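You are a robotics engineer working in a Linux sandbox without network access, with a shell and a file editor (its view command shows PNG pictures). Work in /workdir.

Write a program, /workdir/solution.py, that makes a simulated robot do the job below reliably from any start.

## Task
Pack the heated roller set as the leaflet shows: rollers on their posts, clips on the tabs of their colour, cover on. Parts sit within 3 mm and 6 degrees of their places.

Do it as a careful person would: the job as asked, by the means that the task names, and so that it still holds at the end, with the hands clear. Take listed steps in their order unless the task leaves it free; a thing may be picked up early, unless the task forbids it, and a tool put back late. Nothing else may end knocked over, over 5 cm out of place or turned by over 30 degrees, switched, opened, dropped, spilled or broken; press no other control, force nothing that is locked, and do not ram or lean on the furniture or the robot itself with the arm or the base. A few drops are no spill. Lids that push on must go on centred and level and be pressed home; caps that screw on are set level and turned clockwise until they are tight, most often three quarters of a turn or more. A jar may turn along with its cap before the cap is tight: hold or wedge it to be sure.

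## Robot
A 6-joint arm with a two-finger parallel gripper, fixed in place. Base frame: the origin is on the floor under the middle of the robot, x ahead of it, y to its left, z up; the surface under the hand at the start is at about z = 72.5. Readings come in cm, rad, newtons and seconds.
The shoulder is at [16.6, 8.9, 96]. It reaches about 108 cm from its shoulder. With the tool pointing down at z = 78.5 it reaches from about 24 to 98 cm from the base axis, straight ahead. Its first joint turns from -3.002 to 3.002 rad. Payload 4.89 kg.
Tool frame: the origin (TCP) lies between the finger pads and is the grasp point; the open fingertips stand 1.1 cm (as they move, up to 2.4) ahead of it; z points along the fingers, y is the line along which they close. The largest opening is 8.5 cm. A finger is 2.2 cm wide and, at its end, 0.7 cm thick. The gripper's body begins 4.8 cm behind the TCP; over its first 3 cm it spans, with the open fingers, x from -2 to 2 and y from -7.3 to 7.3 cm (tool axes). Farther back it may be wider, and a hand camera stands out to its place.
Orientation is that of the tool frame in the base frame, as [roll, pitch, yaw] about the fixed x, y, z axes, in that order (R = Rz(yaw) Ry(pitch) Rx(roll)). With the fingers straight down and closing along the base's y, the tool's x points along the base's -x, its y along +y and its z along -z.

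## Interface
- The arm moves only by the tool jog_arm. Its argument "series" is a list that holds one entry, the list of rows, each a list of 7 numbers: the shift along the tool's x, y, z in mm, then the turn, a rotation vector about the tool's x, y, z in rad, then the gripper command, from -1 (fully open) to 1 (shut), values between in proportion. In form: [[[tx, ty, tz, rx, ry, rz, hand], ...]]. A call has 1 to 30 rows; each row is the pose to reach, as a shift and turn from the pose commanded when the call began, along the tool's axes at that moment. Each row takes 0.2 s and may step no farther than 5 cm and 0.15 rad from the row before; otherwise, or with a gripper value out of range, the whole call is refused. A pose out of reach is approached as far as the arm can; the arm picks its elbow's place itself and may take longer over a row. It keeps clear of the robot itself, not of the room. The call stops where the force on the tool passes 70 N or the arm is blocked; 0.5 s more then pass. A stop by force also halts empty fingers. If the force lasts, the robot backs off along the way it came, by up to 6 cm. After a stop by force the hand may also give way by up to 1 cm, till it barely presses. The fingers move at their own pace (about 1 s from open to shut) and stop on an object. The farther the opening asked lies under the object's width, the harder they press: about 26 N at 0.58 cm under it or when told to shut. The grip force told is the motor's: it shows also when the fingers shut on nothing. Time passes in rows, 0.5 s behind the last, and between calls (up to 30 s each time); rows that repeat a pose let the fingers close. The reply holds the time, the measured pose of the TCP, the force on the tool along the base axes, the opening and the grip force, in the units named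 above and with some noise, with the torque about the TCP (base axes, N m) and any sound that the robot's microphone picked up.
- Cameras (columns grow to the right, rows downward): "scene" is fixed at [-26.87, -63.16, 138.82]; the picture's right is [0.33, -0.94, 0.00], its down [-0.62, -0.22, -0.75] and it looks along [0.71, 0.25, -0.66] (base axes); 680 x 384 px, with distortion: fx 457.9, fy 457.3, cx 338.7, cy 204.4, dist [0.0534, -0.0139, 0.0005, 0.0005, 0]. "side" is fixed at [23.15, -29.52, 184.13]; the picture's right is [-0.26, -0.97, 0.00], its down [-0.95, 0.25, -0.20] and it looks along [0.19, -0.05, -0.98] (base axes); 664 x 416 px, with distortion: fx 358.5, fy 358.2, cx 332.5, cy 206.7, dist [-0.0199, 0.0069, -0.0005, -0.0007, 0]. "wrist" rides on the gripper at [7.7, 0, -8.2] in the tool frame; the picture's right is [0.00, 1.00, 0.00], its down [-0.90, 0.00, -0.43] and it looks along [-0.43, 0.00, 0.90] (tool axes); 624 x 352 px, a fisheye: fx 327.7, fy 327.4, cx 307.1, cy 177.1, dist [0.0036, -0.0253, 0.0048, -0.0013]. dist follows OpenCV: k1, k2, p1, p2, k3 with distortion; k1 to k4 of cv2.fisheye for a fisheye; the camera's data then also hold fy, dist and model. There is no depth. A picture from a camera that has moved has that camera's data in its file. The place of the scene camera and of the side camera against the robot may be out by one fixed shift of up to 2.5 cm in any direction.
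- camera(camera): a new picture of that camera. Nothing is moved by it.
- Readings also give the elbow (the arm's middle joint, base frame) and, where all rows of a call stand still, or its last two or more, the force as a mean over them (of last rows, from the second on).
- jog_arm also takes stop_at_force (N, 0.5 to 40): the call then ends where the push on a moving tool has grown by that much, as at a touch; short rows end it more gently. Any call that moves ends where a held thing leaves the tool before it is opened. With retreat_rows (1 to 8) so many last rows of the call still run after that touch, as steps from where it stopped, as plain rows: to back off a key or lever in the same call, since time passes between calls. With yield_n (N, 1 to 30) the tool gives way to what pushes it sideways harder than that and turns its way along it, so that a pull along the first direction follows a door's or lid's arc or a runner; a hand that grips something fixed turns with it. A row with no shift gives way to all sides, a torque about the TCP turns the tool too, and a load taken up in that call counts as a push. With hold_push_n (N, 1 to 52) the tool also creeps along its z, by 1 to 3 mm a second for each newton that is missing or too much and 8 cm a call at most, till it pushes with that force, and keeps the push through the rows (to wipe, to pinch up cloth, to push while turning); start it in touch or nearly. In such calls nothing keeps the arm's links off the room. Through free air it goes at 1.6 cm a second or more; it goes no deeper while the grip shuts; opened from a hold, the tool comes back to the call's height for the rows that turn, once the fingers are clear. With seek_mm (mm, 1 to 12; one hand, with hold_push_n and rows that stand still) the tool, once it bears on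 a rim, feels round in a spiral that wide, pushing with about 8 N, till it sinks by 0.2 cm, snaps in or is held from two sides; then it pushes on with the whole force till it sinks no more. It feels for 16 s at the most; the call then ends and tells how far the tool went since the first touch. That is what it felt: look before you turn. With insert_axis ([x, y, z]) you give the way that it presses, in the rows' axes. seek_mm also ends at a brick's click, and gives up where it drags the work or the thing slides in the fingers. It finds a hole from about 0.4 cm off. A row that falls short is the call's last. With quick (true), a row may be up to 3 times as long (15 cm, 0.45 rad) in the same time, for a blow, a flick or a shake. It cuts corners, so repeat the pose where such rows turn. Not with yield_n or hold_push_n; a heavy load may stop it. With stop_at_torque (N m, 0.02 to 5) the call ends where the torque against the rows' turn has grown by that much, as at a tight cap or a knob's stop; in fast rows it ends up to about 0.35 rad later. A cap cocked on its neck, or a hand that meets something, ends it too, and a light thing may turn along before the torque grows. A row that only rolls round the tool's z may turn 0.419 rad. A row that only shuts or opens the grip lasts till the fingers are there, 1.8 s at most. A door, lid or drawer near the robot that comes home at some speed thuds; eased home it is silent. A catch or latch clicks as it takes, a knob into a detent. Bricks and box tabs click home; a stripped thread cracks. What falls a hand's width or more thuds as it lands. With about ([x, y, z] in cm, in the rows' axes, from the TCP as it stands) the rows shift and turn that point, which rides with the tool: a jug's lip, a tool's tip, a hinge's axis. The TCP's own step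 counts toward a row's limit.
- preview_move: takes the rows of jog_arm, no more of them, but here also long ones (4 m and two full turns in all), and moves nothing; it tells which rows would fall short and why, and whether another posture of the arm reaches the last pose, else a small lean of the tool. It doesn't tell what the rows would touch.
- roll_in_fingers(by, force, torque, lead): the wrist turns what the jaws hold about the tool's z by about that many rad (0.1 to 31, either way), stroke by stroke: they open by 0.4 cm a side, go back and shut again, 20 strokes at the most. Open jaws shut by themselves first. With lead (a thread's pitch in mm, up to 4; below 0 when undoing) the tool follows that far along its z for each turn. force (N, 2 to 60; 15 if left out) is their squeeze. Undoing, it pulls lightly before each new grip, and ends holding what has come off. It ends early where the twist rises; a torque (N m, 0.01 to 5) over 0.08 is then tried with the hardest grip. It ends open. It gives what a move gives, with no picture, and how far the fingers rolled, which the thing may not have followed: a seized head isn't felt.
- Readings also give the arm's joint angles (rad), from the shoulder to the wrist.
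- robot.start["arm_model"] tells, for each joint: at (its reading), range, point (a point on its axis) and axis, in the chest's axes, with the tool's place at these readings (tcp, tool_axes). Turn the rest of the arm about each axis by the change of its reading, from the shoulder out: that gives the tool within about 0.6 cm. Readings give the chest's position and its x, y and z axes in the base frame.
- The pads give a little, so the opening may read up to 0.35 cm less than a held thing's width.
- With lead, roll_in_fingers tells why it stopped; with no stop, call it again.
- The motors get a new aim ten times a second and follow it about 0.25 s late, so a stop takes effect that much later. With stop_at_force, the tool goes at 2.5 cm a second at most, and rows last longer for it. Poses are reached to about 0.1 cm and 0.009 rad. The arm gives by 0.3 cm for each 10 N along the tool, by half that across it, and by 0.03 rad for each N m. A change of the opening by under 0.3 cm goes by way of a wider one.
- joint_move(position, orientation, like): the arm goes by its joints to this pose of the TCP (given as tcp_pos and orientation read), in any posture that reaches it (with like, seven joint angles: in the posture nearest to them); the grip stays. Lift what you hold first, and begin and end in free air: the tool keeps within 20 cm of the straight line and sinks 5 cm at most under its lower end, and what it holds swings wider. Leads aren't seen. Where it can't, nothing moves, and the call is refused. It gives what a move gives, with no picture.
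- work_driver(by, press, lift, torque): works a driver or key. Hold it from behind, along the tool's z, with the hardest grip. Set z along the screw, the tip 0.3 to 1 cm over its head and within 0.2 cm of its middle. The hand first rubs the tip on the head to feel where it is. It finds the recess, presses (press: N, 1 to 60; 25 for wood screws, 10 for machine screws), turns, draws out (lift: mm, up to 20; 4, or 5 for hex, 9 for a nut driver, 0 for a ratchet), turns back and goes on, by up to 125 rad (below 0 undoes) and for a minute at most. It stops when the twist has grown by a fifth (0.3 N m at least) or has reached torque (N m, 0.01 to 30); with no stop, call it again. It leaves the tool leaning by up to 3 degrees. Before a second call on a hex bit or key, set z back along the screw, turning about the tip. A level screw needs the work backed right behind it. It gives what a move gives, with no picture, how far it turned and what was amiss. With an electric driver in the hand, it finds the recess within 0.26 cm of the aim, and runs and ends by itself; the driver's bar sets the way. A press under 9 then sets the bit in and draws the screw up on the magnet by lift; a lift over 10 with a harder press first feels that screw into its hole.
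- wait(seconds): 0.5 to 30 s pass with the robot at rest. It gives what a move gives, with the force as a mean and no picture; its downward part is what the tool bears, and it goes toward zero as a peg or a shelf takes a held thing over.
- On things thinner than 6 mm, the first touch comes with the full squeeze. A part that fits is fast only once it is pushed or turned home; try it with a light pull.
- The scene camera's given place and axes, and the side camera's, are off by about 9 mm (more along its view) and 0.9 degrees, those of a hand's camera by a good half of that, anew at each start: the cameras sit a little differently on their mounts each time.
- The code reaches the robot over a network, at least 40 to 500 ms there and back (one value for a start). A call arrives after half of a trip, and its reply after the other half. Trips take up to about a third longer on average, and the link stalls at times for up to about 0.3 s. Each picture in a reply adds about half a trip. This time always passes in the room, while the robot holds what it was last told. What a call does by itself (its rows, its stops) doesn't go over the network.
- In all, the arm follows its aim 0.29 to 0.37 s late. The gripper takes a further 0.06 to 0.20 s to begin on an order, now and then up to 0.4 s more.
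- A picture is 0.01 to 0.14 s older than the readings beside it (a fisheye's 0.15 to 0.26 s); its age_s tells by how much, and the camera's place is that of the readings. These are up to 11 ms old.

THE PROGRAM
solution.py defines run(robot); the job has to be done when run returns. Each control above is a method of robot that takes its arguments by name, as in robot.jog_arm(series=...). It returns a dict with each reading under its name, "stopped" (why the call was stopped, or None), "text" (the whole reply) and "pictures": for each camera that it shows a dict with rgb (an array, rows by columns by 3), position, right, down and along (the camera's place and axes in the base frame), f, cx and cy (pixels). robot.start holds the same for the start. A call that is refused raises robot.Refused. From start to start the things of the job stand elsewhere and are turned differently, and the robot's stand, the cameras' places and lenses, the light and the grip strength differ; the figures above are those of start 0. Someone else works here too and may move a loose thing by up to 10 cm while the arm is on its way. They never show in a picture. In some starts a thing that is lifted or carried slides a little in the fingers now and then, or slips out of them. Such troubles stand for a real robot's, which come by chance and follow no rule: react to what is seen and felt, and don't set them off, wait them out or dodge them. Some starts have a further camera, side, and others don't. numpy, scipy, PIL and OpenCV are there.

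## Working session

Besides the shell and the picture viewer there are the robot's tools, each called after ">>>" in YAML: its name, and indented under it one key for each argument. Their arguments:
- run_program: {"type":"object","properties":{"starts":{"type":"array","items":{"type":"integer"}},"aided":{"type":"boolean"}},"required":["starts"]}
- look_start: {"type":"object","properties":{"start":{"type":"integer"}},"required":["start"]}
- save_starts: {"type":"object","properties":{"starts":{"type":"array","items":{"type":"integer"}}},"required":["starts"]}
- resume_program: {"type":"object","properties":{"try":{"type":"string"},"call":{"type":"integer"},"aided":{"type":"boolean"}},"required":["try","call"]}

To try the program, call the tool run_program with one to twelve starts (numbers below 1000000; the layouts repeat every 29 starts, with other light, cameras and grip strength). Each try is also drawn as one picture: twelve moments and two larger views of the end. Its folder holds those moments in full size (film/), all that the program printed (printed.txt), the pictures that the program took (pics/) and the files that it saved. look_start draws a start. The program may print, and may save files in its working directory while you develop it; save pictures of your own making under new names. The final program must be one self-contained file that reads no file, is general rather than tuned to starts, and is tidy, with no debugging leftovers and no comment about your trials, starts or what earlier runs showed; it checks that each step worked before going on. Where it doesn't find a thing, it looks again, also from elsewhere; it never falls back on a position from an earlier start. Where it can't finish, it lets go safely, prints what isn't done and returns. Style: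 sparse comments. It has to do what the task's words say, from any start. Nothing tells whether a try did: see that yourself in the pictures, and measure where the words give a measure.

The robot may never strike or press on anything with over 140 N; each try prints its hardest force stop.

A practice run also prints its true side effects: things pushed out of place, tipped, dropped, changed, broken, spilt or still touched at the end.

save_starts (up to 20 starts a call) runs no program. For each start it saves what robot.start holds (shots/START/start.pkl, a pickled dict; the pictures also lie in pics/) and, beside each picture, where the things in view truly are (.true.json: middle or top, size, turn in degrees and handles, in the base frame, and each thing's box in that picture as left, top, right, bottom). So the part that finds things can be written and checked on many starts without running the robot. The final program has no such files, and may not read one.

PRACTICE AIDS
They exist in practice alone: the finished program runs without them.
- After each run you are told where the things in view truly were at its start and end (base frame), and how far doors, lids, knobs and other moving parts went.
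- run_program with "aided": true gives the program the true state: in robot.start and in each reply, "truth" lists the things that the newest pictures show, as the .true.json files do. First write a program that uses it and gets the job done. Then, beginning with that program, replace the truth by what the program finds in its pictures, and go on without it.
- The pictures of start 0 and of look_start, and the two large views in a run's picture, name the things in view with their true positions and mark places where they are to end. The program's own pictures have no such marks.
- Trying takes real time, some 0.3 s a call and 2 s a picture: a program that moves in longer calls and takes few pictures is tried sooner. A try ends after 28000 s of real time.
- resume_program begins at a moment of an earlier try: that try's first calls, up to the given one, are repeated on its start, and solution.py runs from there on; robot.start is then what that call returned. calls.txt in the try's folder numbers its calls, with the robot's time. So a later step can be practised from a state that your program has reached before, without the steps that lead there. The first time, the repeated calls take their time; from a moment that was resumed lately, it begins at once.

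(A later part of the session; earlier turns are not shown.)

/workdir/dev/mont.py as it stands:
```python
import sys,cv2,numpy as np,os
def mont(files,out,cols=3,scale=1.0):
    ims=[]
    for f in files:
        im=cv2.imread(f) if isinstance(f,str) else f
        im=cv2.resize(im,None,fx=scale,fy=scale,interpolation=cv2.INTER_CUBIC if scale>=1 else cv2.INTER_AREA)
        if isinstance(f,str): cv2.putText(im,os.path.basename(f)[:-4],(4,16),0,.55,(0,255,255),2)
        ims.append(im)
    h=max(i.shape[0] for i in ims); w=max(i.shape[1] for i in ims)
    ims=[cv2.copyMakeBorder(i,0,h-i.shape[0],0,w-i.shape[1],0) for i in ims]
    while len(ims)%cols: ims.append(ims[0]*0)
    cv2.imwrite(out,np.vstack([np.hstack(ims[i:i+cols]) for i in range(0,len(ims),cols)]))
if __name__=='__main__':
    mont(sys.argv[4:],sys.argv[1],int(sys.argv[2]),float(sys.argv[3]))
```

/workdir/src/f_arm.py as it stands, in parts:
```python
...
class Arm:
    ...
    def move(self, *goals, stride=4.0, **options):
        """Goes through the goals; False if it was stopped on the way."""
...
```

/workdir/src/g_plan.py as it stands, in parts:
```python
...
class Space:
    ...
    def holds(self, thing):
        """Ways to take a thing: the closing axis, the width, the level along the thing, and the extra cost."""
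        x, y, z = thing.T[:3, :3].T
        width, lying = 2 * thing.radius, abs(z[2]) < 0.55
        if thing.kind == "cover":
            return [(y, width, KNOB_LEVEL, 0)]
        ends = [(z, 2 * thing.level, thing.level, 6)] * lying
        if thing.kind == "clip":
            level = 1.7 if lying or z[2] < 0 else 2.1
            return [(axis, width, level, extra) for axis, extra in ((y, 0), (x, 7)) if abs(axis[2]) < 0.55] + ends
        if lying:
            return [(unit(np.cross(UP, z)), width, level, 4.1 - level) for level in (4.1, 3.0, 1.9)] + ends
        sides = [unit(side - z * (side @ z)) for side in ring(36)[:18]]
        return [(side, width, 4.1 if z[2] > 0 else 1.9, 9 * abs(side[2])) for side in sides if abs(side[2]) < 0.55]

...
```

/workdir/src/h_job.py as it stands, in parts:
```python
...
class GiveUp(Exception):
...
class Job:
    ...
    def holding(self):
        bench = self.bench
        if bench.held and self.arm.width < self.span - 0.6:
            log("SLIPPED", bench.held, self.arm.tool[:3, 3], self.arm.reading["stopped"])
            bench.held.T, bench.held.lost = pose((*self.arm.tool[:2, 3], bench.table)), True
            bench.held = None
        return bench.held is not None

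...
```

```bash
cd /workdir; cat src/h_job.py; cat dev/shim.py dev/build.sh
```

```text
# ---------------------------------------------------------------- the job

class GiveUp(Exception):
    pass


class Job:
    # Where the camera looks down to see the whole table: x, y and heading in the base's frame.
    SURVEY = ((-14, -2, 0), (-40, -2, 0), (0, 12, 90), (14, -2, 180), (40, -2, 180))
    HIGH = 44.0
    TRIES = 8

    def __init__(self, robot):
        self.robot, self.arm = robot, Arm(robot)
        picture = robot.start["pictures"]["wrist"]
        axes = Rotation.from_matrix(np.transpose([picture[key] for key in ("right", "down", "along")])).as_matrix()
        self.mount = inverse(self.arm.tool) @ pose(picture["position"], axes)
        self.tint = self.bench = self.held = self.span = None

    def space(self, *without):
        return Space(self.bench, self.arm.chain, without)

    def shape(self, opening=0.0):
        hand = hand_shape(round(max(self.arm.width, opening), 1), None)
        return np.vstack([hand, load_shape(self.bench.held, self.held)]) if self.bench.held else hand

    def look(self):
        picture = self.robot.camera(camera="wrist")["pictures"]["wrist"]
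        if self.tint is None:
            self.tint = table_tint(picture["rgb"])
        return View(picture, self.arm.tool, self.arm.width, self.mount, self.tint)

    def travel(self, goal, opening=0.0):
        """Goes over everything to a pose in free air, and sets an empty hand's opening on the way."""
        arm, loaded = self.arm, self.bench.held is not None
        opening = 0.0 if loaded else opening or arm.opening
        corners = self.space().route(arm.aim, goal, self.shape(opening), self.bench.table + ROLLER_LENGTH + 1.2, loaded)
        if corners is None:
            log("no route")
            return False
        if abs(opening - arm.opening) > 0.05:
            if corners[0][2, 3] > arm.aim[2, 3] + 1 and not arm.move(corners[0]):
                return False
            arm.opening = opening
        return arm.move(*corners)

    def look_at(self, point, height, heading, lean=-25 * DEG):
        """A picture with the point in its middle, from as near to that way as the arm can; or None."""
        out = unit(point * (1, 1, 0))
        for tilt, swing, rise in sorted(itertools.product((0, 10, 20, 30, 40), (0, 25, -25, 50, -50), (0, 8, 16)),
                                        key=lambda way: way[0] + abs(way[1]) / 4 + way[2]):
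            R = turn(np.cross(out, UP) * tilt * DEG) @ tool_axes(heading + swing * DEG, lean)
            along = R @ self.mount[:3, 2]
            if along[2] > -0.7:
                continue
            tool = pose(point + along * (height + rise) / along[2] - R @ self.mount[:3, 3], R)
            if self.bench is None:
                if self.arm.chain.solve(tool) is not None:
                    return self.look() if self.arm.move(tool) else None
                continue
            space = self.space()
            if space.hand_room(tool, self.shape(8.5)) > 2 and space.reaches(tool) and self.travel(tool, 8.5):
                return self.look()
        return None

    # ------------------------------------------------------------ finding things

    def locate_base(self, near):
        views = []
        for swing in (0, 20, -20, 40, -40):
            spot = yawed(swing * DEG) @ near
            views += filter(None, [self.look_at(spot, self.HIGH, bearing(spot))])
            base = find_base(views, spot, near[2]) if views else None
            if base is not None:
                return base, views
        raise GiveUp("the base was not found")

    def survey(self):
        arm, scene = self.arm, self.robot.start["pictures"]["scene"]
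        eye, along = np.array(scene["position"]), np.array(scene["along"])
        near = eye + along * (TABLE_GUESS - eye[2]) / along[2]
        near[:2] = unit(near[:2]) * np.clip(np.linalg.norm(near[:2]), 60, 72)
        arm.move(shifted(arm.aim, UP * max(TABLE_GUESS + self.HIGH - 10 - arm.aim[2, 3], 0)))
        base, views = self.locate_base(near)
        for x, y, heading in self.SURVEY:
            views += filter(None, [self.look_at(apply(base, (x, y, 0)), self.HIGH, bearing(base[:, 0]) + heading * DEG)])
        self.settle(views, base)
        for colour, view in itertools.product(COLOURS, views):
            self.bench.discover_rollers(view, colour)
        tops = np.array([apply(thing.T, UP * ROLLER_LENGTH) for thing in self.bench.standing()]).reshape(-1, 3)
        crowding = (cdist(tops, tops) < 14).sum(axis=1) - 0.3 * np.maximum(np.linalg.norm(tops[:, :2], axis=1) - 72, 0)
        for top in tops[np.argsort(-crowding)][:3]:
            for twist in (-120, 0, 120):
                views += filter(None, [self.look_at(top, 19, arm.chain.azimuth(top) + twist * DEG, 5 * DEG)])
            if self.settle(views, self.bench.base):
                break
        self.bench.refresh(*views, tumbled=False)
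        keep("survey", self)

    def settle(self, views, base):
        """Calibrates the camera on the views and lays out the bench anew. True if they agree well."""
        self.mount, table, good = calibrate(views, self.mount, base[2, 3])
        for view in views:
            view.remount(self.mount)
        base, share, _ = fit_base(shifted(base, UP * (table - base[2, 3])), views, (1.5, 0.9, 0.5, 0.35))
        outline = find_table(views, base)
        leaflet = find_leaflet(views, base, outline)
        log("settle", good, self.mount[:3, 3], base[:3, 3], round(bearing(base[:, 0]) / DEG, 2), round(share, 2), leaflet is not None)
        self.bench = Bench(base, outline, pose((0, 0, -100)) if leaflet is None else leaflet)
        return good

    def sought(self):
        return [thing for thing in self.bench.missing() if thing.failures < self.TRIES]

    def search(self):
        """Looks for what is missing: round where it was last, then all over the table."""
        bench = self.bench
        last = [np.r_[thing.middle[:2], bench.table] for thing in self.sought() if thing.T is not None]
        looks = [(spot, 30, twist) for twist in (0, 100) for spot in last]
        looks += [(apply(bench.base, (x, y, 0)), 34, twist) for twist in (0, 110)
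                  for y in (-8, 14, 30) for x in (0, 26, -26, 50, -50)]
        for spot, height, twist in looks:
            if not self.sought():
                return
            log("search", [str(t) for t in bench.missing()], spot)
            view = self.look_at(spot, height, self.arm.chain.azimuth(spot) + twist * DEG)
            if view:
                keep("search", self)
                bench.refresh(view)
        for thing in bench.missing():
            thing.failures += self.TRIES // 2

    def inspect(self, thing):
        """Looks at a thing from several sides."""
        azimuth = self.arm.chain.azimuth(thing.middle)
        keep("inspect", self)
        twists = sorted(wrap(bearing(thing.T[:, 2]) + np.arange(4) * np.pi / 2 - azimuth), key=abs)[:3]
        views = [self.look_at(thing.middle, 19, azimuth + twist, 5 * DEG) for twist in sorted(twists)]
        views = [view for view in views if view][::-1]
        if views:
            self.bench.examine(thing, views)

    def sits_close(self, thing, seat, slack=1.0):
        middle = apply(self.bench.base @ seat.local, UP * thing.level)
        view = self.look_at(middle, 18, bearing(self.bench.base[:, 1]), (-10 if thing.kind == "roller" else -22) * DEG)
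        return view and self.bench.sits(thing, seat, view, slack)

    # ------------------------------------------------------------ picking

    def plan_grasp(self, thing, *without):
        space = self.space(thing, *without)
        return space.best(space.grasps(thing, self.arm.aim), 13, TIGHTER)

    def approach(self, thing):
        """Brings the open hand over a thing. Returns the grasp once a close picture bears it out."""
        arm, bench = self.arm, self.bench
        grasp = self.plan_grasp(thing)
        for _ in range(4):
            if grasp is None:
                return None
            tips = apply(grasp.tool, UP * fingertip(grasp.closed))[2]
            above = max(bench.table + ROLLER_LENGTH, thing.solids()[-1].top) + 2.2 - tips
            if not self.travel(shifted(grasp.tool, UP * above), grasp.opening):
                return None
            view = self.look()
            keep("approach", self)
            bench.refresh(view)
            if not thing.lost:
                bench.examine(thing, [view])
            if thing.lost or self.sought():
                return None
            grasp = self.plan_grasp(thing)
            if grasp and apart(grasp.tool, arm.aim) < 1.2 and np.linalg.norm(rotvec(inverse(grasp.tool) @ arm.aim)) < 0.2:
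                return grasp
        return None

    def pick(self, thing):
        arm, bench = self.arm, self.bench
        grasp = self.approach(thing)
        if grasp is None:
            return False
        log("grasp", thing, round(grasp.cost, 1), grasp.tool[:3, 3], grasp.tool[:3, 2], round(grasp.opening, 1))
        hover = shifted(grasp.tool, UP * (arm.aim[2, 3] - grasp.tool[2, 3]))
        arm.opening = grasp.opening
        arm.move(hover, grasp.tool, stride=1.0, stop_at_force=5)
        miss = inverse(arm.tool) @ grasp.tool
        if np.linalg.norm(miss[:3, 3]) < 0.4:
            arm.grip(0)
            log("closed", arm.width, miss[:3, 3])
            if abs(arm.width - grasp.closed + 0.05) < 0.3:
                held = inverse(grasp.tool) @ thing.T
                if thing.kind == "roller":
                    held = held @ pose(R=yawed(bearing(held[1]) - np.pi / 2 if abs(held[1, 2]) < 0.7 else bearing(held[2])))
                self.held = pose(miss[:3, 3] * (1, 0, 1), turn(rotvec(miss) * (0, 1, 0))) @ held
                self.span, bench.held, thing.seat = grasp.closed, thing, None
                return True
            arm.grip(grasp.opening)
        log("MISSED", miss[:3, 3])
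        arm.move(shifted(hover, 4 * UP))
        bench.refresh(self.look())
        return False

    def holding(self):
        bench = self.bench
        if bench.held and self.arm.width < self.span - 0.6:
            log("SLIPPED", bench.held, self.arm.tool[:3, 3], self.arm.reading["stopped"])
            bench.held.T, bench.held.lost = pose((*self.arm.tool[:2, 3], bench.table)), True
            bench.held = None
        return bench.held is not None

    # ------------------------------------------------------------ placing

    def clear_backdrop(self, hover):
        """A pose at or beside hover from which nothing of its colour shows behind the held thing."""
        thing, space, shape = self.bench.held, self.space(), self.shape()

        def clearance(T):
            middle = apply(T @ self.held, UP * thing.level)
            line = sight(middle, 2 * middle - apply(T, self.mount[:3, 3]))
            gaps = [solid.gap(line).min() for solid in self.bench.coloured(thing.colour, thing)]
            return min(2.0, *gaps) - 9 * (space.hand_room(T, shape) < 0.8)

        return max((hover @ pose((0, y, 0)) for y in (0, 3, -3)), key=clearance)

    def check_grip(self, view):
        """Follows the held thing if it has slid in the fingers. True if it has."""
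        thing, tool = self.bench.held, view.tool
        expected = tool @ self.held
        patch = self.bench.patch(view, thing, apply(expected, UP * thing.level))
        keep("grip", self)

        def fit(tilt, drop):
            start = tool @ pose(UP * (1.3 + drop), turn([0, tilt, 0])) @ pose(-1.3 * UP) @ self.held
            return fit_outline(thing, [patch], start, (0, 2, 4), plumb_axes(tool[:3, 1]), (3, 1, 1))

        score, T = fit(0, 0)
        if score < 0.95:
            score, T = max(itertools.starmap(fit, itertools.product((0, 0.35, -0.35), (0, 1.0))), key=lambda f: f[0])
        change, before = inverse(expected) @ T, match(thing, [patch], expected)
        log("grip", thing, round(before, 3), round(score, 3), change[:3, 3], rotvec(change) / DEG)
        slid = score > 0.85 and 1 - score < (0.5 if thing.kind == "roller" else 0.35) * (1 - before) and (
            np.linalg.norm(change[:2, 3]) > 0.14 or abs(change[2, 3]) > 0.3 or np.linalg.norm(rotvec(change)) > 3 * DEG)
        if slid:
            log("SLID")
            self.held = inverse(tool) @ T
        return slid

    def lower(self, option, hover):
        """Lowers the held thing till it rests. True if that is at the depth where it should."""
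        arm, goal, seat = self.arm, option.tool, option.seat
        allowed = min(0.45 * seat.depth, 1.0) if seat else 1.0
        arm.move(hover, shifted(goal, -0.45 * UP), stride=0.5, stop_at_force=9 if seat else 4)
        short = arm.tool[2, 3] - goal[2, 3]
        log("lower", round(short, 2), (arm.tool - goal)[:2, 3], bool(arm.reading["stopped"]), arm.reading["contact_force"], arm.width)
        if seat and seat.kind != "clip" and allowed < short < seat.depth + 0.5 and self.holding():
            arm.seek(10, 4)
            short = arm.tool[2, 3] - goal[2, 3]
            log("SEEK", round(short, 2), (arm.tool - goal)[:2, 3], arm.reading["text"])
        return self.holding() and short < allowed

    def place(self, thing, due):
        """Puts the held thing on its seat if it is due and can be, else on free table."""
        arm, bench = self.arm, self.bench
        misses = 0
        for _ in range(12):
            if not self.holding():
                return
            space = self.space()
            option = space.best(space.seatings(thing, self.held, arm.aim), 8) if due and misses < 3 else None
            option = option or space.best(space.stagings(thing, self.held, arm.aim, self.span), 8)
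            if option is None:
                keep("stuck", self)
                break
            clear = 7.6 if not option.seat else POST_TOP + 1.1 if thing.kind == "clip" else DECK + ROLLER_LENGTH + 1.1
            bottom = thing.solids(option.tool @ self.held)[0].corners()[:, 2].min()
            hover = shifted(option.tool, UP * (bench.table + clear - bottom))
            log("place", thing, bool(option.seat), round(option.cost, 1), option.tool[:3, 3], option.tool[:3, 2])
            if not self.travel(self.clear_backdrop(hover) if option.seat else hover):
                misses += 1
            elif option.seat and not self.lined_up(thing):
                continue
            elif self.lower(option, hover):
                return self.release(thing, option)
            elif self.holding():
                misses += 1
                arm.move(hover)
        raise GiveUp(f"{thing} could not be put down")

    def lined_up(self, thing):
        """Whether the held thing and the base are still where the plan has them."""
        bench, base, view = self.bench, self.bench.base, self.look()
        if self.check_grip(view):
            return False
        if thing.kind != "cover" and not bench.follow_base(view):
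            bench.move_base(self.locate_base(base[:3, 3])[0])
        return bench.base is base

    def release(self, thing, option):
        arm, bench = self.arm, self.bench
        arm.grip(option.opening)
        thing.T, thing.range, bench.held = option.tool @ self.held, np.inf, None
        above = shifted(arm.aim, UP * 6.5)
        overhead = shifted(above, 0.8 * (thing.middle - apply(above, self.mount[:3, 3])) * (1, 1, 0))
        if option.seat and thing.kind == "clip" and self.space().hand_room(overhead, self.shape()) > 1:
            arm.move(above, overhead)
        else:
            arm.move(above)
        view = self.look()
        keep("released", self)
        if option.seat and (bench.sits(thing, option.seat, view) or self.sits_close(thing, option.seat)):
            thing.T, thing.seat = bench.base @ option.seat.local, option.seat
        elif option.seat:
            log("NOT SEATED")
        elif thing.upright:
            thing.T = pose((*thing.T[:2, 3], bench.table), yawed(bearing(thing.T[:, 0])))
        bench.refresh(view)

    # ------------------------------------------------------------ the order of work

    def take_over(self, thing):
        """Has a closer look at a fallen thing, which may even have fallen into its place."""
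        if self.bench.fallen(thing):
            self.inspect(thing)
        for seat in self.bench.free_seats(thing):
            place = self.bench.base @ seat.local
            if not thing.lost and apart(place, thing.T) < 0.5 and self.sits_close(thing, seat):
                thing.T, thing.seat = place, seat

    def make_room(self, thing):
        """Sets aside a neighbour that keeps the hand from the thing."""
        others = [other for other in self.bench.standing() if other is not thing and not other.lost
                  and other.solids()[0].gap(thing.middle) < 9]
        others.sort(key=lambda other: other.solids()[0].gap(thing.middle) + 9 * bool(other.seat))
        log("BLOCKED", thing, [str(other) for other in others])
        keep("blocked", self)
        if self.plan_grasp(thing, *others):
            others.sort(key=lambda other: self.plan_grasp(thing, other) is None)
            other = next(filter(self.plan_grasp, others), None)
            if other and self.pick(other):
                self.place(other, due=False)

    def pack(self, things):
        """Seats the things, step by step in the leaflet's order."""
        while True:
            self.search()
            todo = [thing for thing in things if not thing.seat and thing.failures < self.TRIES]
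            if not todo:
                return
            todo = [thing for thing in todo if thing.step == todo[0].step and not thing.lost]
            grasps = {thing: self.plan_grasp(thing) for thing in todo}
            thing = min(todo, key=lambda t: 2 * t.failures + (grasps[t].cost if grasps[t] else 50), default=None)
            if thing is None:
                continue
            thing.failures += 1
            self.take_over(thing)
            if thing.seat or thing.lost:
                continue
            if self.plan_grasp(thing) is None:
                self.make_room(thing)
            elif self.pick(thing):
                self.place(thing, due=thing.T[2, 2] > np.cos(1 * DEG))

    def audit(self, things):
        """Checks that all still sit as they were put."""
        bench = self.bench
        view = self.look_at(apply(bench.base, (3, -3, 0)), 33, bearing(bench.base[:, 1]))
        keep("audit", self)
        for thing in things:
            seat = thing.seat
            if seat and not (view and bench.sits(thing, seat, view, 1.4)) and self.sits_close(thing, seat, 1.4) is False:
                log("AUDIT", thing)
                thing.seat = None

    def do(self):
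        self.survey()
        *parts, cover = self.bench.things
        self.pack(parts)
        self.audit(parts)
        self.pack(parts)
        if all(part.seat for part in parts):
            self.pack([cover])

    def withdraw(self):
        """Sets down what is still in the hand, and lifts the hand clear."""
        arm = self.arm
        if self.holding():
            drop = (arm.aim @ self.held)[2, 3] - self.bench.table
            arm.move(shifted(arm.aim, -UP * drop), stride=0.5, stop_at_force=4)
            arm.grip(arm.width + 1.0)
        arm.move(shifted(arm.aim, UP * max(self.bench.table + 28 - arm.aim[2, 3], 0)))


def run(robot):
    job = Job(robot)
    try:
        job.do()
    except (GiveUp, robot.Refused) as reason:
        print(f"Not done: {reason}.")
    if job.bench:
        job.withdraw()
        for thing in job.bench.things:
            if not thing.seat:
                print(f"Not done: {thing} is not in its place.")


import pickle as _pk, time as _tm
class _Logged:
    def __init__(s, robot):
        s._r = robot; s.n = 0; s.t = 0; s.start = robot.start; s.Refused = robot.Refused; s._f = open('calls.pkl', 'wb')
        _pk.dump(('start', {}, s._slim(robot.start)), s._f)
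    def _slim(s, r):
        r = dict(r)
        if r.get('pictures'):
            r['pictures'] = {k: {**p, 'rgb': cv2.imencode('.png', p['rgb'])[1]} for k, p in r['pictures'].items()}
        return r
    def __getattr__(s, name):
        def call(**kw):
            if s.n > 380: raise RuntimeError('call cap')
            r = getattr(s._r, name)(**kw)
            s.n += 1; s.t = r.get('time_s', s.t)
            snd = [l for l in r['text'].split('\n') if 'sound' in l or 'thud' in l]
            if snd or (r.get('stopped') and 'as much as was asked' not in r['stopped']): log('  stopped:', r.get('stopped'), snd)
            _pk.dump((name, kw, s._slim(r)), s._f); s._f.flush()
            return r
        return call
np.set_printoptions(precision=2, suppress=True, linewidth=200)
_R = [None]
def log(*a):
    with open('log.txt', 'a') as f: print('%3d %4.0f %4.0f' % (_R[0].n, _R[0].t, _tm.time() - _T0), *a, file=f)
_T0 = _tm.time()
def _plain(o, memo):
    if isinstance(o, (list, tuple)): return [_plain(x, memo) for x in o]
    if isinstance(o, (Bench, Thing, Seat, Solid)):
        if id(o) not in memo:
            memo[id(o)] = d = {'__class': type(o).__name__}
            d.update({k: _plain(v, memo) for k, v in o.__dict__.items()})
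        return memo[id(o)]
    return o
def keep(tag, job):
    with open('kept.pkl', 'ab') as f: _pk.dump((tag, _R[0].n, dict(bench=_plain(job.bench, {}), held=job.held, mount=job.mount, tint=job.tint, aim=job.arm.aim)), f)
_run = run
def run(robot):
    _R[0] = _Logged(robot)
    _run(_R[0])
cd /workdir; cat src/*.py $1 dev/shim.py > solution.py; python -m pyflakes solution.py 2>/dev/null; python -c "import ast;ast.parse(open('solution.py').read())"
```

```bash
cd /workdir; sed -i 's/ends = \[(z, 2 \* thing.level, thing.level, 6)\] \* lying/ends = [(z, 2 * thing.level, thing.level, 6)] if lying else []/' src/g_plan.py; sh dev/build.sh; cd dev; cat lib.py; cat t10.py; time python t10.py 0 6 9 11 | grep -v -E "^found|^blob"
```

```text
import glob,pickle,sys,time,os
os.environ['OPENBLAS_NUM_THREADS']='1'
sys.path.insert(0,'/workdir/dev')
from mont import mont
for _f in sorted(glob.glob('/workdir/src/*.py')): exec(compile(open(_f).read(),_f,'exec'))
np.set_printoptions(precision=2,suppress=True,linewidth=170)
def start(s): return pickle.load(open(f'/workdir/shots/{s}/start.pkl','rb'))
def tool_of(r): return pose(r['tcp_pos'],Rotation.from_euler('xyz',r['orientation']).as_matrix())
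def cam_of(p): return pose(p['position'],Rotation.from_matrix(np.array([p['right'],p['down'],p['along']]).T).as_matrix())
def draw(im,view,P,col=(0,255,255),k=1):
    for u in view.project(P).reshape(-1,2):
        if np.all(abs(u)<3000): cv2.circle(im,tuple(np.round((u*k+(k-1)/2)*8).astype(int)),6,col,-1,cv2.LINE_AA,3)
def rect(h,z,n=30):
    t=np.linspace(-1,1,n); o=np.ones(n)
    return np.vstack([np.c_[a*h[0],b*h[1],o*z] for a,b in ((t,o),(t,-o),(o,t),(-o,t))])
def calls(d):
    out=[]; f=open(f'{d}/calls.pkl','rb')
    while True:
        try: n,kw,r=pickle.load(f)
        except (EOFError,pickle.UnpicklingError): break
        for p in (r.get('pictures') or {}).values(): p['rgb']=cv2.imdecode(p['rgb'],1)
        out.append((n,kw,r))
    return out
def shots_of(C):
    last=C[0][2]; out=[]
    for n,kw,r in C[1:]:
        if 'tcp_pos' in r: last=r
        if n=='camera' and 'wrist' in r['pictures']: out.append((r['pictures']['wrist'],tool_of(last),last['gripper_width']))
    return out
import json
COL={'large':'purple','medium':'pink','small':'teal'}
def truth(s): return json.load(open(f'/workdir/shots/{s%29}/pics/000_side.true.json'))['things']
def overlay(view,bench,k=1):
    im=cv2.resize(view.rgb[...,::-1],None,fx=k,fy=k,interpolation=cv2.INTER_CUBIC)
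    for t in bench.standing():
        for P in ([apply(t.T,p) for p in PIECES[t.kind]] if t.kind!='roller' else [t.solids()[0].corners()])+([t.solids()[0].corners()] if t.kind=='cover' else []):
            if ((P-view.p)@view.R[:,2]).min()>1:
                h=cv2.convexHull(np.round((view.project(P)*k+(k-1)/2)*8).astype('i4')); cv2.polylines(im,[h],True,(0,0,255) if t.lost else (0,255,255),1,cv2.LINE_AA,3)
    draw(im,view,apply(bench.base,rect(DECK_HALF,DECK)),(0,255,0),k)
    return im
def log(*a): print(*a)
def surveyed(s):
    C=calls(f'/workdir/runs/006_start{s}'); S=C[0][2]; M=inverse(tool_of(S))@cam_of(S['pictures']['wrist'])
    sh=shots_of(C); tint=table_tint(sh[0][0]['rgb']); V=[View(p,T,w,M,tint) for p,T,w in sh]
    b=find_base(V[:1],V[0].on_level(V[0].middle,72.5),72.5)
    M2,z,ok=calibrate(V,M,72.5)
    for v in V: v.remount(M2)
    b[2,3]=z; b,sh_,_=fit_base(b,V,(1.5,.9,.5,.35))
    o=find_table(V,b); B=Bench(b,o,find_leaflet(V,b,o)); B.refresh(*V,tumbled=False)
    return S,B,Chain(S),V
def keep(*a): pass
def _rich(o,memo):
    if isinstance(o,list): return [_rich(x,memo) for x in o]
    if isinstance(o,dict) and '__class' in o:
        if id(o) not in memo:
            memo[id(o)]=n=object.__new__(globals()[o['__class']])
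            n.__dict__.update({k:_rich(v,memo) for k,v in o.items() if k!='__class'})
        return memo[id(o)]
    return o
def kept(d,tag=None):
    f=open(f'{d}/kept.pkl','rb'); out=[]
    while True:
        try: t,n,s=pickle.load(f)
        except EOFError: return out
        if tag in (None,t): s['bench']=_rich(s['bench'],{}); out.append((t,n,s))
def view_at(C,i,s):
    while C[i][0]!='camera': i+=1
    r=next(c[2] for c in C[i::-1] if 'tcp_pos' in c[2])
    return View(C[i][2]['pictures']['wrist'],tool_of(r),r['gripper_width'],s['mount'],s['tint'])
def show_patch(p,th,T,k=4):
    im=np.repeat((p.seen*255).astype('u1')[:,None],3,1); im[~p.usable]=im[~p.usable]//2+np.array((110,0,0),'u1'); im[p.doubtful&p.usable,0]//=3; im[p.doubtful&p.usable,1]|=60
    im=cv2.resize(im.reshape(56,56,3),None,fx=k,fy=k,interpolation=cv2.INTER_LINEAR); d=cv2.resize(th.outline(p,T).reshape(56,56),None,fx=k,fy=k); im[abs(d)<.15]=(0,0,255); return im
def rgb_patch(v,p,k=4):
    pts=p.eye+np.c_[p.grid/p.focal,np.ones(len(p.grid))]@p.R.T
    im=np.dstack([v.sample(v.rgb[...,c].astype('f4'),pts).reshape(56,56) for c in (2,1,0)]).astype('u1')
    return cv2.resize(im,None,fx=k,fy=k,interpolation=cv2.INTER_CUBIC)
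from lib import *
for s in map(int,sys.argv[1:]):
    S,B,ch,V=surveyed(s); out=[]; t=time.time(); now=tool_of(S)
    for th in B.things:
        if th.lost: out.append('?'); continue
        sp=Space(B,ch,[th]); g=sp.best(sp.grasps(th,now),13,TIGHTER)
        if g is None: out.append('X'); continue
        held=inverse(g.tool)@th.T; held=held@pose(R=yawed(bearing(held[1])-np.pi/2)) if th.kind=='roller' else held; B.held=th; sp=Space(B,ch); o=sp.best(sp.seatings(th,held,g.tool),8); B.held=None
        if o is None: out.append('S%d'%(lean_for(held[:3,2])/DEG)); continue
        room=sp.hand_room(o.tool,hand_shape(round(o.opening,1),round(o.closed,1)))
        th.T=B.base@o.seat.local; th.seat=o.seat; now=o.tool
        out.append(th.kind[0]+'%.0f:%.1f'%(o.cost,room)+('/%d'%(lean_for(held[:3,2])/DEG) if g.tool[2,2]>-.999 else ''))
    print(s,' '.join(out),'%.1f'%(time.time()-t))
0 c3:0.6 c3:0.6 c3:0.6 c3:0.6 c3:0.6 c3:0.6 r1:1.2 r1:1.2 r1:1.2 r1:1.2 r1:1.0 r1:1.1 r1:1.1 r1:1.1 r1:1.0 r1:1.1 r1:1.0 r1:1.0 c1:1.3 1.5
6 c3:0.6 c3:0.6 c3:0.6 c3:0.6 c3:0.9/13 c4:0.4/7 r1:1.2 r1:1.1/28 r1:1.2/7 r1:1.2 r1:1.0 r1:1.0 r1:1.1 r1:1.1 r1:1.0 r1:1.0 r1:1.0 ? c1:1.3 2.6
9 c3:0.6 S0 c3:0.6 c3:0.6 c3:0.6 c5:0.3/-7 r1:1.1 r1:1.2 r1:1.2 ? r1:1.0 r1:1.1 r1:1.1 r1:1.1 r1:1.0 r1:1.0 r1:1.0 r1:1.0 c1:1.3 1.9
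11 c3:0.6/-7 c3:0.6 c3:0.6 S0 S42 S-42 r1:1.2 r1:1.2 r1:1.2 r1:1.2 r1:1.0 r1:1.1 r1:1.1 r1:1.1 r1:1.0 r1:1.0 r1:1.0 r1:1.1 c1:1.3 3.0
real	0m31.329s
user	0m29.289s
sys	0m2.338s
```

View /workdir/start0/pics/000_scene.png

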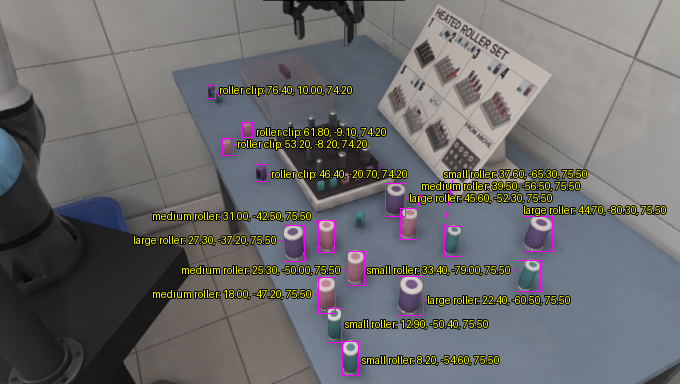

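```bash
cd /workdir; python - <<'E'
import re
p='src/h_job.py'; s=open(p).read()
s=s.replace('''                misses += 1
                arm.move(hover)
        raise GiveUp(f"{thing} could not be put down")
''','''                misses += 1
                arm.move(hover)
        if self.holding():
            raise GiveUp(f"{thing} could not be put down")
''')
s=s.replace('''            if not self.holding():
                return
            space = self.space()
''','''            if not self.holding():
                break
            space = self.space()
''')
open(p,'w').write(s)
E
sed -i 's/s.n > 380/s.n > 520/' dev/shim.py; sh dev/build.sh; df -h /workdir | tail -1; free -g | head -2; nproc; ls runs | tail -5
```

```text
/dev/vda        252G  1.7G   80G   3% /
               total        used        free      shared  buff/cache   available
Mem:               3           0           3           0           0           3
2
008_start0
009_start0
010_start35
010_start38
010_start40
```

>>> run_program:
  starts: [38,40,41,42,43,44,45,46]

```text
start 38: the program ran to its end; ended at 644 s after 253 calls; force stops 0; side effects: none; picture: runs/011_start38/film.png
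truly, at the start (base frame, cm): large roller middle [29.1, -49.1, 75.5], turned 130.0 degrees; large roller middle [48.6, -82.0, 75.5], turned -53.0 degrees; large roller middle [36.9, -72.9, 75.5], turned -91.0 degrees; large roller middle [38.8, -38.5, 75.5], turned 99.0 degrees; medium roller middle [38.0, -56.4, 75.5], turned 69.0 degrees; medium roller middle [34.9, -50.5, 75.5], turned -40.0 degrees; medium roller middle [28.7, -84.0, 75.5], turned 74.0 degrees; medium roller middle [34.2, -62.4, 75.5], turned -17.0 degrees; small roller middle [25.8, -72.5, 75.5], turned 160.0 degrees; small roller middle [30.8, -55.7, 75.5], turned -7.0 degrees; small roller middle [21.5, -59.5, 75.5], turned -30.0 degrees; small roller middle [30.5, -68.0, 75.5], turned -149.0 degrees; roller clip middle [72.0, -42.3, 74.2], turned 44.0 degrees; roller clip middle [58.3, -20.2, 74.2], turned 57.0 degrees; roller clip middle [55.5, -28.9, 74.2], turned -60.0 degrees; roller clip middle [52.2, -31.5, 74.2], turned -25.0 degrees
truly, at the end (base frame, cm): large roller middle [62.6, -49.1, 79.3], turned 175.0 degrees; large roller middle [66.5, -45.1, 79.3], turned -13.0 degrees; large roller middle [54.7, -57.1, 79.3], turned -6.0 degrees; large roller middle [58.6, -53.1, 79.3], turned 94.0 degrees; medium roller middle [54.5, -49.1, 79.3], turned 85.0 degrees; medium roller middle [58.5, -45.1, 79.3], turned -65.0 degrees; medium roller middle [62.4, -41.0, 79.3], turned 96.0 degrees; medium roller middle [50.6, -53.1, 79.3], turned -51.0 degrees; small roller middle [54.6, -41.2, 79.3], turned -155.0 degrees; small roller middle [46.7, -49.3, 79.3], turned 39.0 degrees; small roller middle [50.7, -45.3, 79.3], turned -4.0 degrees; small roller middle [58.6, -37.2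, 79.3], turned -113.0 degrees; roller clip middle [50.8, -59.1, 78.0], turned 45.0 degrees; roller clip middle [52.9, -61.3, 78.0], turned 46.0 degrees; roller clip middle [48.8, -57.1, 78.0], turned -135.0 degrees; roller clip middle [46.8, -55.2, 78.0], turned -135.0 degrees

start 40: the program ran to its end; ended at 638 s after 276 calls; force stops 0; side effects: none; picture: runs/011_start40/film.png
truly, at the start (base frame, cm): large roller middle [39.2, -79.2, 75.5], turned 157.0 degrees; large roller middle [32.2, -70.5, 75.5], turned -95.0 degrees; large roller middle [40.0, -56.0, 75.5], turned 32.0 degrees; large roller middle [27.9, -41.6, 75.5], turned -31.0 degrees; medium roller middle [42.7, -28.2, 75.5], turned -41.0 degrees; medium roller middle [26.4, -82.0, 75.5], turned -179.0 degrees; medium roller middle [16.1, -74.1, 75.5], turned 124.0 degrees; medium roller middle [33.3, -49.7, 75.5], turned 29.0 degrees; small roller middle [39.1, -66.5, 75.5], turned 129.0 degrees; small roller middle [47.9, -67.6, 75.5], turned -106.0 degrees; small roller middle [21.6, -53.8, 75.5], turned -101.0 degrees; small roller middle [34.4, -34.0, 75.5], turned -26.0 degrees; roller clip middle [64.0, -8.4, 74.2], turned -65.0 degrees; roller clip middle [75.2, -6.2, 74.2], turned -8.0 degrees; roller clip middle [44.0, -35.7, 74.2], turned 61.0 degrees; roller clip middle [70.8, -2.6, 74.2], turned 46.0 degrees
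truly, at the end (base frame, cm): large roller middle [62.7, -42.1, 79.3], turned -179.0 degrees; large roller middle [66.6, -38.2, 79.3], turned -60.0 degrees; large roller middle [58.7, -46.1, 79.3], turned 48.0 degrees; large roller middle [54.8, -50.1, 79.3], turned 45.0 degrees; medium roller middle [54.6, -42.0, 79.3], turned -66.0 degrees; medium roller middle [62.5, -34.1, 79.3], turned -134.0 degrees; medium roller middle [50.7, -46.0, 79.3], turned 169.0 degrees; medium roller middle [58.6, -38.0, 79.3], turned 54.0 degrees; small roller middle [46.9, -42.2, 79.3], turned -175.0 degrees; small roller middle [58.8, -30.2, 79.3], turned -81.0 degrees; small roller middle [54.7, -34.2, 79.3], turned -76.0 degrees; small roller middle [50.9, -38.2, 79.3], turned -19.0 degrees; roller clip middle [53.0, -54.1, 78.0], turned -135.0 degrees; roller clip middle [50.9, -52.0, 78.0], turned -135.0 degrees; roller clip middle [46.8, -48.1, 78.0], turned 45.0 degrees; roller clip middle [48.9, -50.1, 78.0], turned 45.0 degrees

start 41: the program ran to its end; ended at 515 s after 242 calls; force stops 0; side effects: none; picture: runs/011_start41/film.png
truly, at the start (base frame, cm): large roller middle [26.1, -53.5, 75.5], turned 143.0 degrees; large roller middle [25.5, -71.9, 75.5], turned 13.0 degrees; large roller middle [16.7, -63.8, 75.5], turned 6.0 degrees; large roller middle [30.3, -57.4, 75.5], turned 130.0 degrees; medium roller middle [50.9, -16.0, 75.5], turned 98.0 degrees; medium roller middle [37.8, -84.7, 75.5], turned 20.0 degrees; medium roller middle [9.8, -60.5, 75.5], turned -53.0 degrees; medium roller middle [11.8, -75.2, 75.5], turned -30.0 degrees; small roller middle [34.4, -73.4, 75.5], turned 172.0 degrees; small roller middle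 [32.7, -63.0, 75.5], turned -85.0 degrees; small roller middle [45.3, -24.8, 75.5], turned -167.0 degrees; small roller middle [46.4, -61.1, 75.5], turned -117.0 degrees; roller clip middle [66.0, -10.6, 74.2], turned -36.0 degrees; roller clip middle [62.0, -20.8, 74.2], turned 44.0 degrees; roller clip middle [41.9, -27.8, 74.2], turned 72.0 degrees; roller clip middle [63.1, -28.5, 74.2], turned -112.0 degrees
truly, at the end (base frame, cm): large roller middle [55.7, -42.1, 79.3], turned -172.0 degrees; large roller middle [47.8, -50.0, 79.3], turned 98.0 degrees; large roller middle [51.7, -46.1, 79.3], turned 40.0 degrees; large roller middle [59.6, -38.2, 79.3], turned -175.0 degrees; medium roller middle [47.6, -41.9, 79.3], turned 53.0 degrees; medium roller middle [55.5, -34.1, 79.3], turned 75.0 degrees; medium roller middle [51.6, -38.0, 79.3], turned -8.0 degrees; medium roller middle [43.7, -45.9, 79.3], turned 35.0 degrees; small roller middle [43.8, -38.1, 79.3], turned -164.0 degrees; small roller middle [39.8, -42.1, 79.3], turned -50.0 degrees; small roller middle [47.8, -34.2, 79.3], turned -172.0 degrees; small roller middle [51.6, -30.2, 79.3], turned -92.0 degrees; roller clip middle [43.8, -52.1, 78.0], turned -135.0 degrees; roller clip middle [45.9, -54.1, 78.0], turned 45.0 degrees; roller clip middle [39.6, -47.9, 78.0], turned 44.0 degrees; roller clip middle [41.8, -50.1, 78.0], turned -135.0 degrees

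start 42: the program ran to its end; ended at 513 s after 219 calls; force stops 0; side effects: none; picture: runs/011_start42/film.png
truly, at the start (base frame, cm): large roller middle [29.5, -58.8, 75.5], turned -34.0 degrees; large roller middle [54.1, -47.6, 75.5], turned 63.0 degrees; large roller middle [33.2, -71.9, 75.5], turned -153.0 degrees; large roller middle [39.2, -56.9, 75.5], turned -122.0 degrees; medium roller middle [19.4, -42.1, 75.5], turned 144.0 degrees; medium roller middle [24.7, -45.2, 75.5], turned 172.0 degrees; medium roller middle [23.8, -53.6, 75.5], turned -129.0 degrees; medium roller middle [41.2, -19.9, 75.5], turned 166.0 degrees; small roller middle [29.0, -39.1, 75.5], turned 42.0 degrees; small roller middle [15.3, -64.5, 75.5], turned -35.0 degrees; small roller middle [40.9, -62.8, 75.5], turned 5.0 degrees; small roller middle [35.3, -46.3, 75.5], turned 53.0 degrees; roller clip middle [29.2, -26.7, 74.2], turned 86.0 degrees; roller clip middle [46.3, -11.8, 74.2], turned -11.0 degrees; roller clip middle [33.7, -23.6, 74.2], turned -61.0 degrees; roller clip middle [50.2, -14.2, 74.2], turned 122.0 degrees
truly, at the end (base frame, cm): large roller middle [51.6, -39.0, 79.3], turned -9.0 degrees; large roller middle [59.5, -31.0, 79.3], turned 98.0 degrees; large roller middle [47.7, -42.9, 79.3], turned -57.0 degrees; large roller middle [55.6, -35.0, 79.3], turned -57.0 degrees; medium roller middle [43.6, -38.9, 79.3], turned -170.0 degrees; medium roller middle [55.5, -27.0, 79.3], turned -114.0 degrees; medium roller middle [51.5, -30.9, 79.3], turned -84.0 degrees; medium roller middle [47.6, -34.9, 79.3], turned 161.0 degrees; small roller middle [47.7, -27.1, 79.3], turned 37.0 degrees; small roller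 middle [43.8, -31.1, 79.3], turned 0.0 degrees; small roller middle [39.8, -35.1, 79.3], turned 70.0 degrees; small roller middle [51.6, -23.2, 79.3], turned 27.0 degrees; roller clip middle [45.9, -47.0, 78.0], turned 45.0 degrees; roller clip middle [43.9, -45.0, 78.0], turned -135.0 degrees; roller clip middle [41.8, -42.9, 78.0], turned -135.0 degrees; roller clip middle [39.7, -40.9, 78.0], turned 45.0 degrees

start 43: the program ran to its end; ended at 499 s after 218 calls; force stops 0; side effects: none; picture: runs/011_start43/film.png
truly, at the start (base frame, cm): large roller middle [46.1, -61.8, 75.5], turned 60.0 degrees; large roller middle [53.4, -67.3, 75.5], turned 122.0 degrees; large roller middle [18.9, -69.7, 75.5], turned -87.0 degrees; large roller middle [33.3, -61.6, 75.5], turned 55.0 degrees; medium roller middle [49.3, -71.7, 75.5], turned 127.0 degrees; medium roller middle [35.4, -47.2, 75.5], turned -78.0 degrees; medium roller middle [26.2, -64.2, 75.5], turned 57.0 degrees; medium roller middle [44.5, -54.1, 75.5], turned -128.0 degrees; small roller middle [29.0, -77.3, 75.5], turned -68.0 degrees; small roller middle [62.5, -57.2, 75.5], turned 83.0 degrees; small roller middle [40.1, -37.7, 75.5], turned 119.0 degrees; small roller middle [27.6, -44.2, 75.5], turned -128.0 degrees; roller clip middle [68.7, -53.6, 74.2], turned 123.0 degrees; roller clip middle [65.7, -15.7, 74.2], turned -150.0 degrees; roller clip middle [71.8, -33.7, 74.2], turned -63.0 degrees; roller clip middle [35.7, -33.7, 74.2], turned -87.0 degrees
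truly, at the end (base frame, cm): large roller middle [54.8, -50.1, 79.3], turned 134.0 degrees; large roller middle [66.7, -38.2, 79.3], turned 107.0 degrees; large roller middle [62.7, -42.1, 79.3], turned -62.0 degrees; large roller middle [58.8, -46.1, 79.3], turned 70.0 degrees; medium roller middle [54.6, -42.0, 79.3], turned 133.0 degrees; medium roller middle [58.6, -38.0, 79.3], turned -93.0 degrees; medium roller middle [50.8, -45.9, 79.3], turned 92.0 degrees; medium roller middle [62.6, -34.1, 79.3], turned -163.0 degrees; small roller middle [46.9, -42.1, 79.3], turned -24.0 degrees; small roller middle [50.9, -38.1, 79.3], turned 87.0 degrees; small roller middle [58.8, -30.3, 79.3], turned 134.0 degrees; small roller middle [54.8, -34.1, 79.3], turned -104.0 degrees; roller clip middle [53.0, -54.1, 78.0], turned 45.0 degrees; roller clip middle [50.9, -52.0, 78.0], turned -135.0 degrees; roller clip middle [47.0, -48.1, 78.0], turned -135.0 degrees; roller clip middle [48.8, -50.0, 78.0], turned -135.0 degrees

start 44: the program ran to its end; ended at 495 s after 228 calls; force stops 0; side effects: none; picture: runs/011_start44/film.png
truly, at the start (base frame, cm): large roller middle [21.5, -60.4, 75.5], turned 37.0 degrees; large roller middle [14.6, -64.6, 75.5], turned 94.0 degrees; large roller middle [21.1, -49.3, 75.5], turned 146.0 degrees; large roller middle [34.4, -62.3, 75.5], turned 33.0 degrees; medium roller middle [-2.0, -75.9, 75.5], turned -157.0 degrees; medium roller middle [23.9, -78.6, 75.5], turned -166.0 degrees; medium roller middle [7.4, -59.0, 75.5], turned 142.0 degrees; medium roller middle [6.6, -65.9, 75.5], turned 86.0 degrees; small roller middle [30.2, -68.0, 75.5], turned 58.0 degrees; small roller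 middle [27.1, -28.2, 75.5], turned 82.0 degrees; small roller middle [30.6, -55.2, 75.5], turned 44.0 degrees; small roller middle [6.5, -48.1, 75.5], turned -120.0 degrees; roller clip middle [46.8, -17.5, 74.2], turned -29.0 degrees; roller clip middle [49.9, -8.0, 74.2], turned -10.0 degrees; roller clip middle [76.9, -11.5, 74.2], turned -68.0 degrees; roller clip middle [67.4, -0.1, 74.2], turned 4.0 degrees
truly, at the end (base frame, cm): large roller middle [48.7, -42.1, 79.3], turned 72.0 degrees; large roller middle [52.6, -38.2, 79.3], turned 139.0 degrees; large roller middle [44.7, -46.1, 79.3], turned 151.0 degrees; large roller middle [40.7, -50.0, 79.3], turned 8.0 degrees; medium roller middle [40.6, -42.0, 79.3], turned -122.0 degrees; medium roller middle [36.6, -45.9, 79.3], turned -121.0 degrees; medium roller middle [48.5, -34.0, 79.3], turned -162.0 degrees; medium roller middle [44.5, -38.0, 79.3], turned 141.0 degrees; small roller middle [32.8, -42.1, 79.3], turned 114.0 degrees; small roller middle [40.7, -34.2, 79.3], turned 77.0 degrees; small roller middle [44.7, -30.2, 79.3], turned 19.0 degrees; small roller middle [36.6, -38.1, 79.3], turned -85.0 degrees; roller clip middle [36.7, -52.0, 78.0], turned -135.0 degrees; roller clip middle [38.8, -54.1, 78.0], turned -134.0 degrees; roller clip middle [32.7, -48.1, 78.0], turned -135.0 degrees; roller clip middle [34.8, -50.0, 78.0], turned 44.0 degrees

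start 45: the program ran to its end; ended at 549 s after 232 calls; force stops 0; side effects: none; picture: runs/011_start45/film.png
truly, at the start (base frame, cm): large roller middle [37.5, -37.3, 75.5], turned 86.0 degrees; large roller middle [20.8, -57.3, 75.5], turned -125.0 degrees; large roller middle [28.2, -48.0, 75.5], turned 170.0 degrees; large roller middle [65.7, -52.7, 75.5], turned 4.0 degrees; medium roller middle [41.4, -54.3, 75.5], turned -70.0 degrees; medium roller middle [14.7, -68.8, 75.5], turned -15.0 degrees; medium roller middle [28.2, -56.6, 75.5], turned 35.0 degrees; medium roller middle [44.3, -85.8, 75.5], turned -148.0 degrees; small roller middle [43.9, -65.0, 75.5], turned -140.0 degrees; small roller middle [29.0, -69.8, 75.5], turned -74.0 degrees; small roller middle [40.0, -31.9, 75.5], turned -82.0 degrees; small roller middle [22.6, -43.7, 75.5], turned 41.0 degrees; roller clip middle [72.9, -13.0, 74.2], turned 44.0 degrees; roller clip middle [89.6, 1.1, 74.2], turned -104.0 degrees; roller clip middle [71.9, -4.9, 74.2], turned 157.0 degrees; roller clip middle [64.5, -19.3, 74.2], turned -73.0 degrees
truly, at the end (base frame, cm): large roller middle [66.6, -38.0, 79.3], turned 81.0 degrees; large roller middle [58.7, -45.9, 79.3], turned -100.0 degrees; large roller middle [62.6, -42.0, 79.3], turned -135.0 degrees; large roller middle [54.7, -49.9, 79.3], turned 69.0 degrees; medium roller middle [58.6, -37.8, 79.3], turned -96.0 degrees; medium roller middle [54.6, -41.9, 79.3], turned 90.0 degrees; medium roller middle [50.7, -45.9, 79.3], turned 31.0 degrees; medium roller middle [62.5, -33.9, 79.3], turned 177.0 degrees; small roller middle [50.8, -38.1, 79.3], turned -114.0 degrees; small roller middle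 [58.6, -30.1, 79.3], turned 1.0 degrees; small roller middle [46.8, -42.1, 79.3], turned -116.0 degrees; small roller middle [54.6, -34.0, 79.3], turned 128.0 degrees; roller clip middle [50.9, -52.1, 78.0], turned 45.0 degrees; roller clip middle [52.8, -53.9, 78.0], turned -135.0 degrees; roller clip middle [48.8, -49.9, 78.0], turned 45.0 degrees; roller clip middle [46.9, -48.1, 78.0], turned -134.0 degrees

start 46: the program ran to its end; ended at 562 s after 226 calls; force stops 0; side effects: none; picture: runs/011_start46/film.png
truly, at the start (base frame, cm): large roller middle [59.5, -50.2, 75.5], turned -167.0 degrees; large roller middle [39.2, -64.6, 75.5], turned -175.0 degrees; large roller middle [26.7, -42.8, 75.5], turned -42.0 degrees; large roller middle [23.1, -61.6, 75.5], turned -108.0 degrees; medium roller middle [38.5, -28.9, 75.5], turned -179.0 degrees; medium roller middle [18.0, -53.0, 75.5], turned -156.0 degrees; medium roller middle [31.0, -48.8, 75.5], turned -86.0 degrees; medium roller middle [42.0, -71.2, 75.5], turned -139.0 degrees; small roller middle [18.7, -41.7, 75.5], turned -43.0 degrees; small roller middle [37.2, -57.8, 75.5], turned -17.0 degrees; small roller middle [41.3, -21.8, 75.5], turned -173.0 degrees; small roller middle [32.8, -39.7, 75.5], turned -6.0 degrees; roller clip middle [64.7, -3.0, 74.2], turned 158.0 degrees; roller clip middle [79.2, 1.2, 74.2], turned -87.0 degrees; roller clip middle [47.7, -19.4, 74.2], turned 138.0 degrees; roller clip middle [73.5, 6.4, 74.2], turned 146.0 degrees
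truly, at the end (base frame, cm): large roller middle [66.6, -31.1, 79.3], turned -142.0 degrees; large roller middle [54.7, -43.0, 79.3], turned -90.0 degrees; large roller middle [62.7, -35.1, 79.3], turned -17.0 degrees; large roller middle [58.7, -39.0, 79.3], turned -73.0 degrees; medium roller middle [62.6, -27.0, 79.3], turned -114.0 degrees; medium roller middle [50.7, -38.9, 79.3], turned -101.0 degrees; medium roller middle [54.6, -34.9, 79.3], turned -71.0 degrees; medium roller middle [58.6, -30.9, 79.3], turned -104.0 degrees; small roller middle [54.8, -27.1, 79.3], turned -9.0 degrees; small roller middle [50.8, -31.1, 79.3], turned 8.0 degrees; small roller middle [58.8, -23.2, 79.3], turned -168.0 degrees; small roller middle [46.9, -35.1, 79.3], turned 39.0 degrees; roller clip middle [52.9, -47.1, 78.0], turned 45.0 degrees; roller clip middle [50.8, -45.0, 78.0], turned -135.0 degrees; roller clip middle [46.9, -41.0, 78.0], turned 45.0 degrees; roller clip middle [48.8, -43.0, 78.0], turned 45.0 degrees
```

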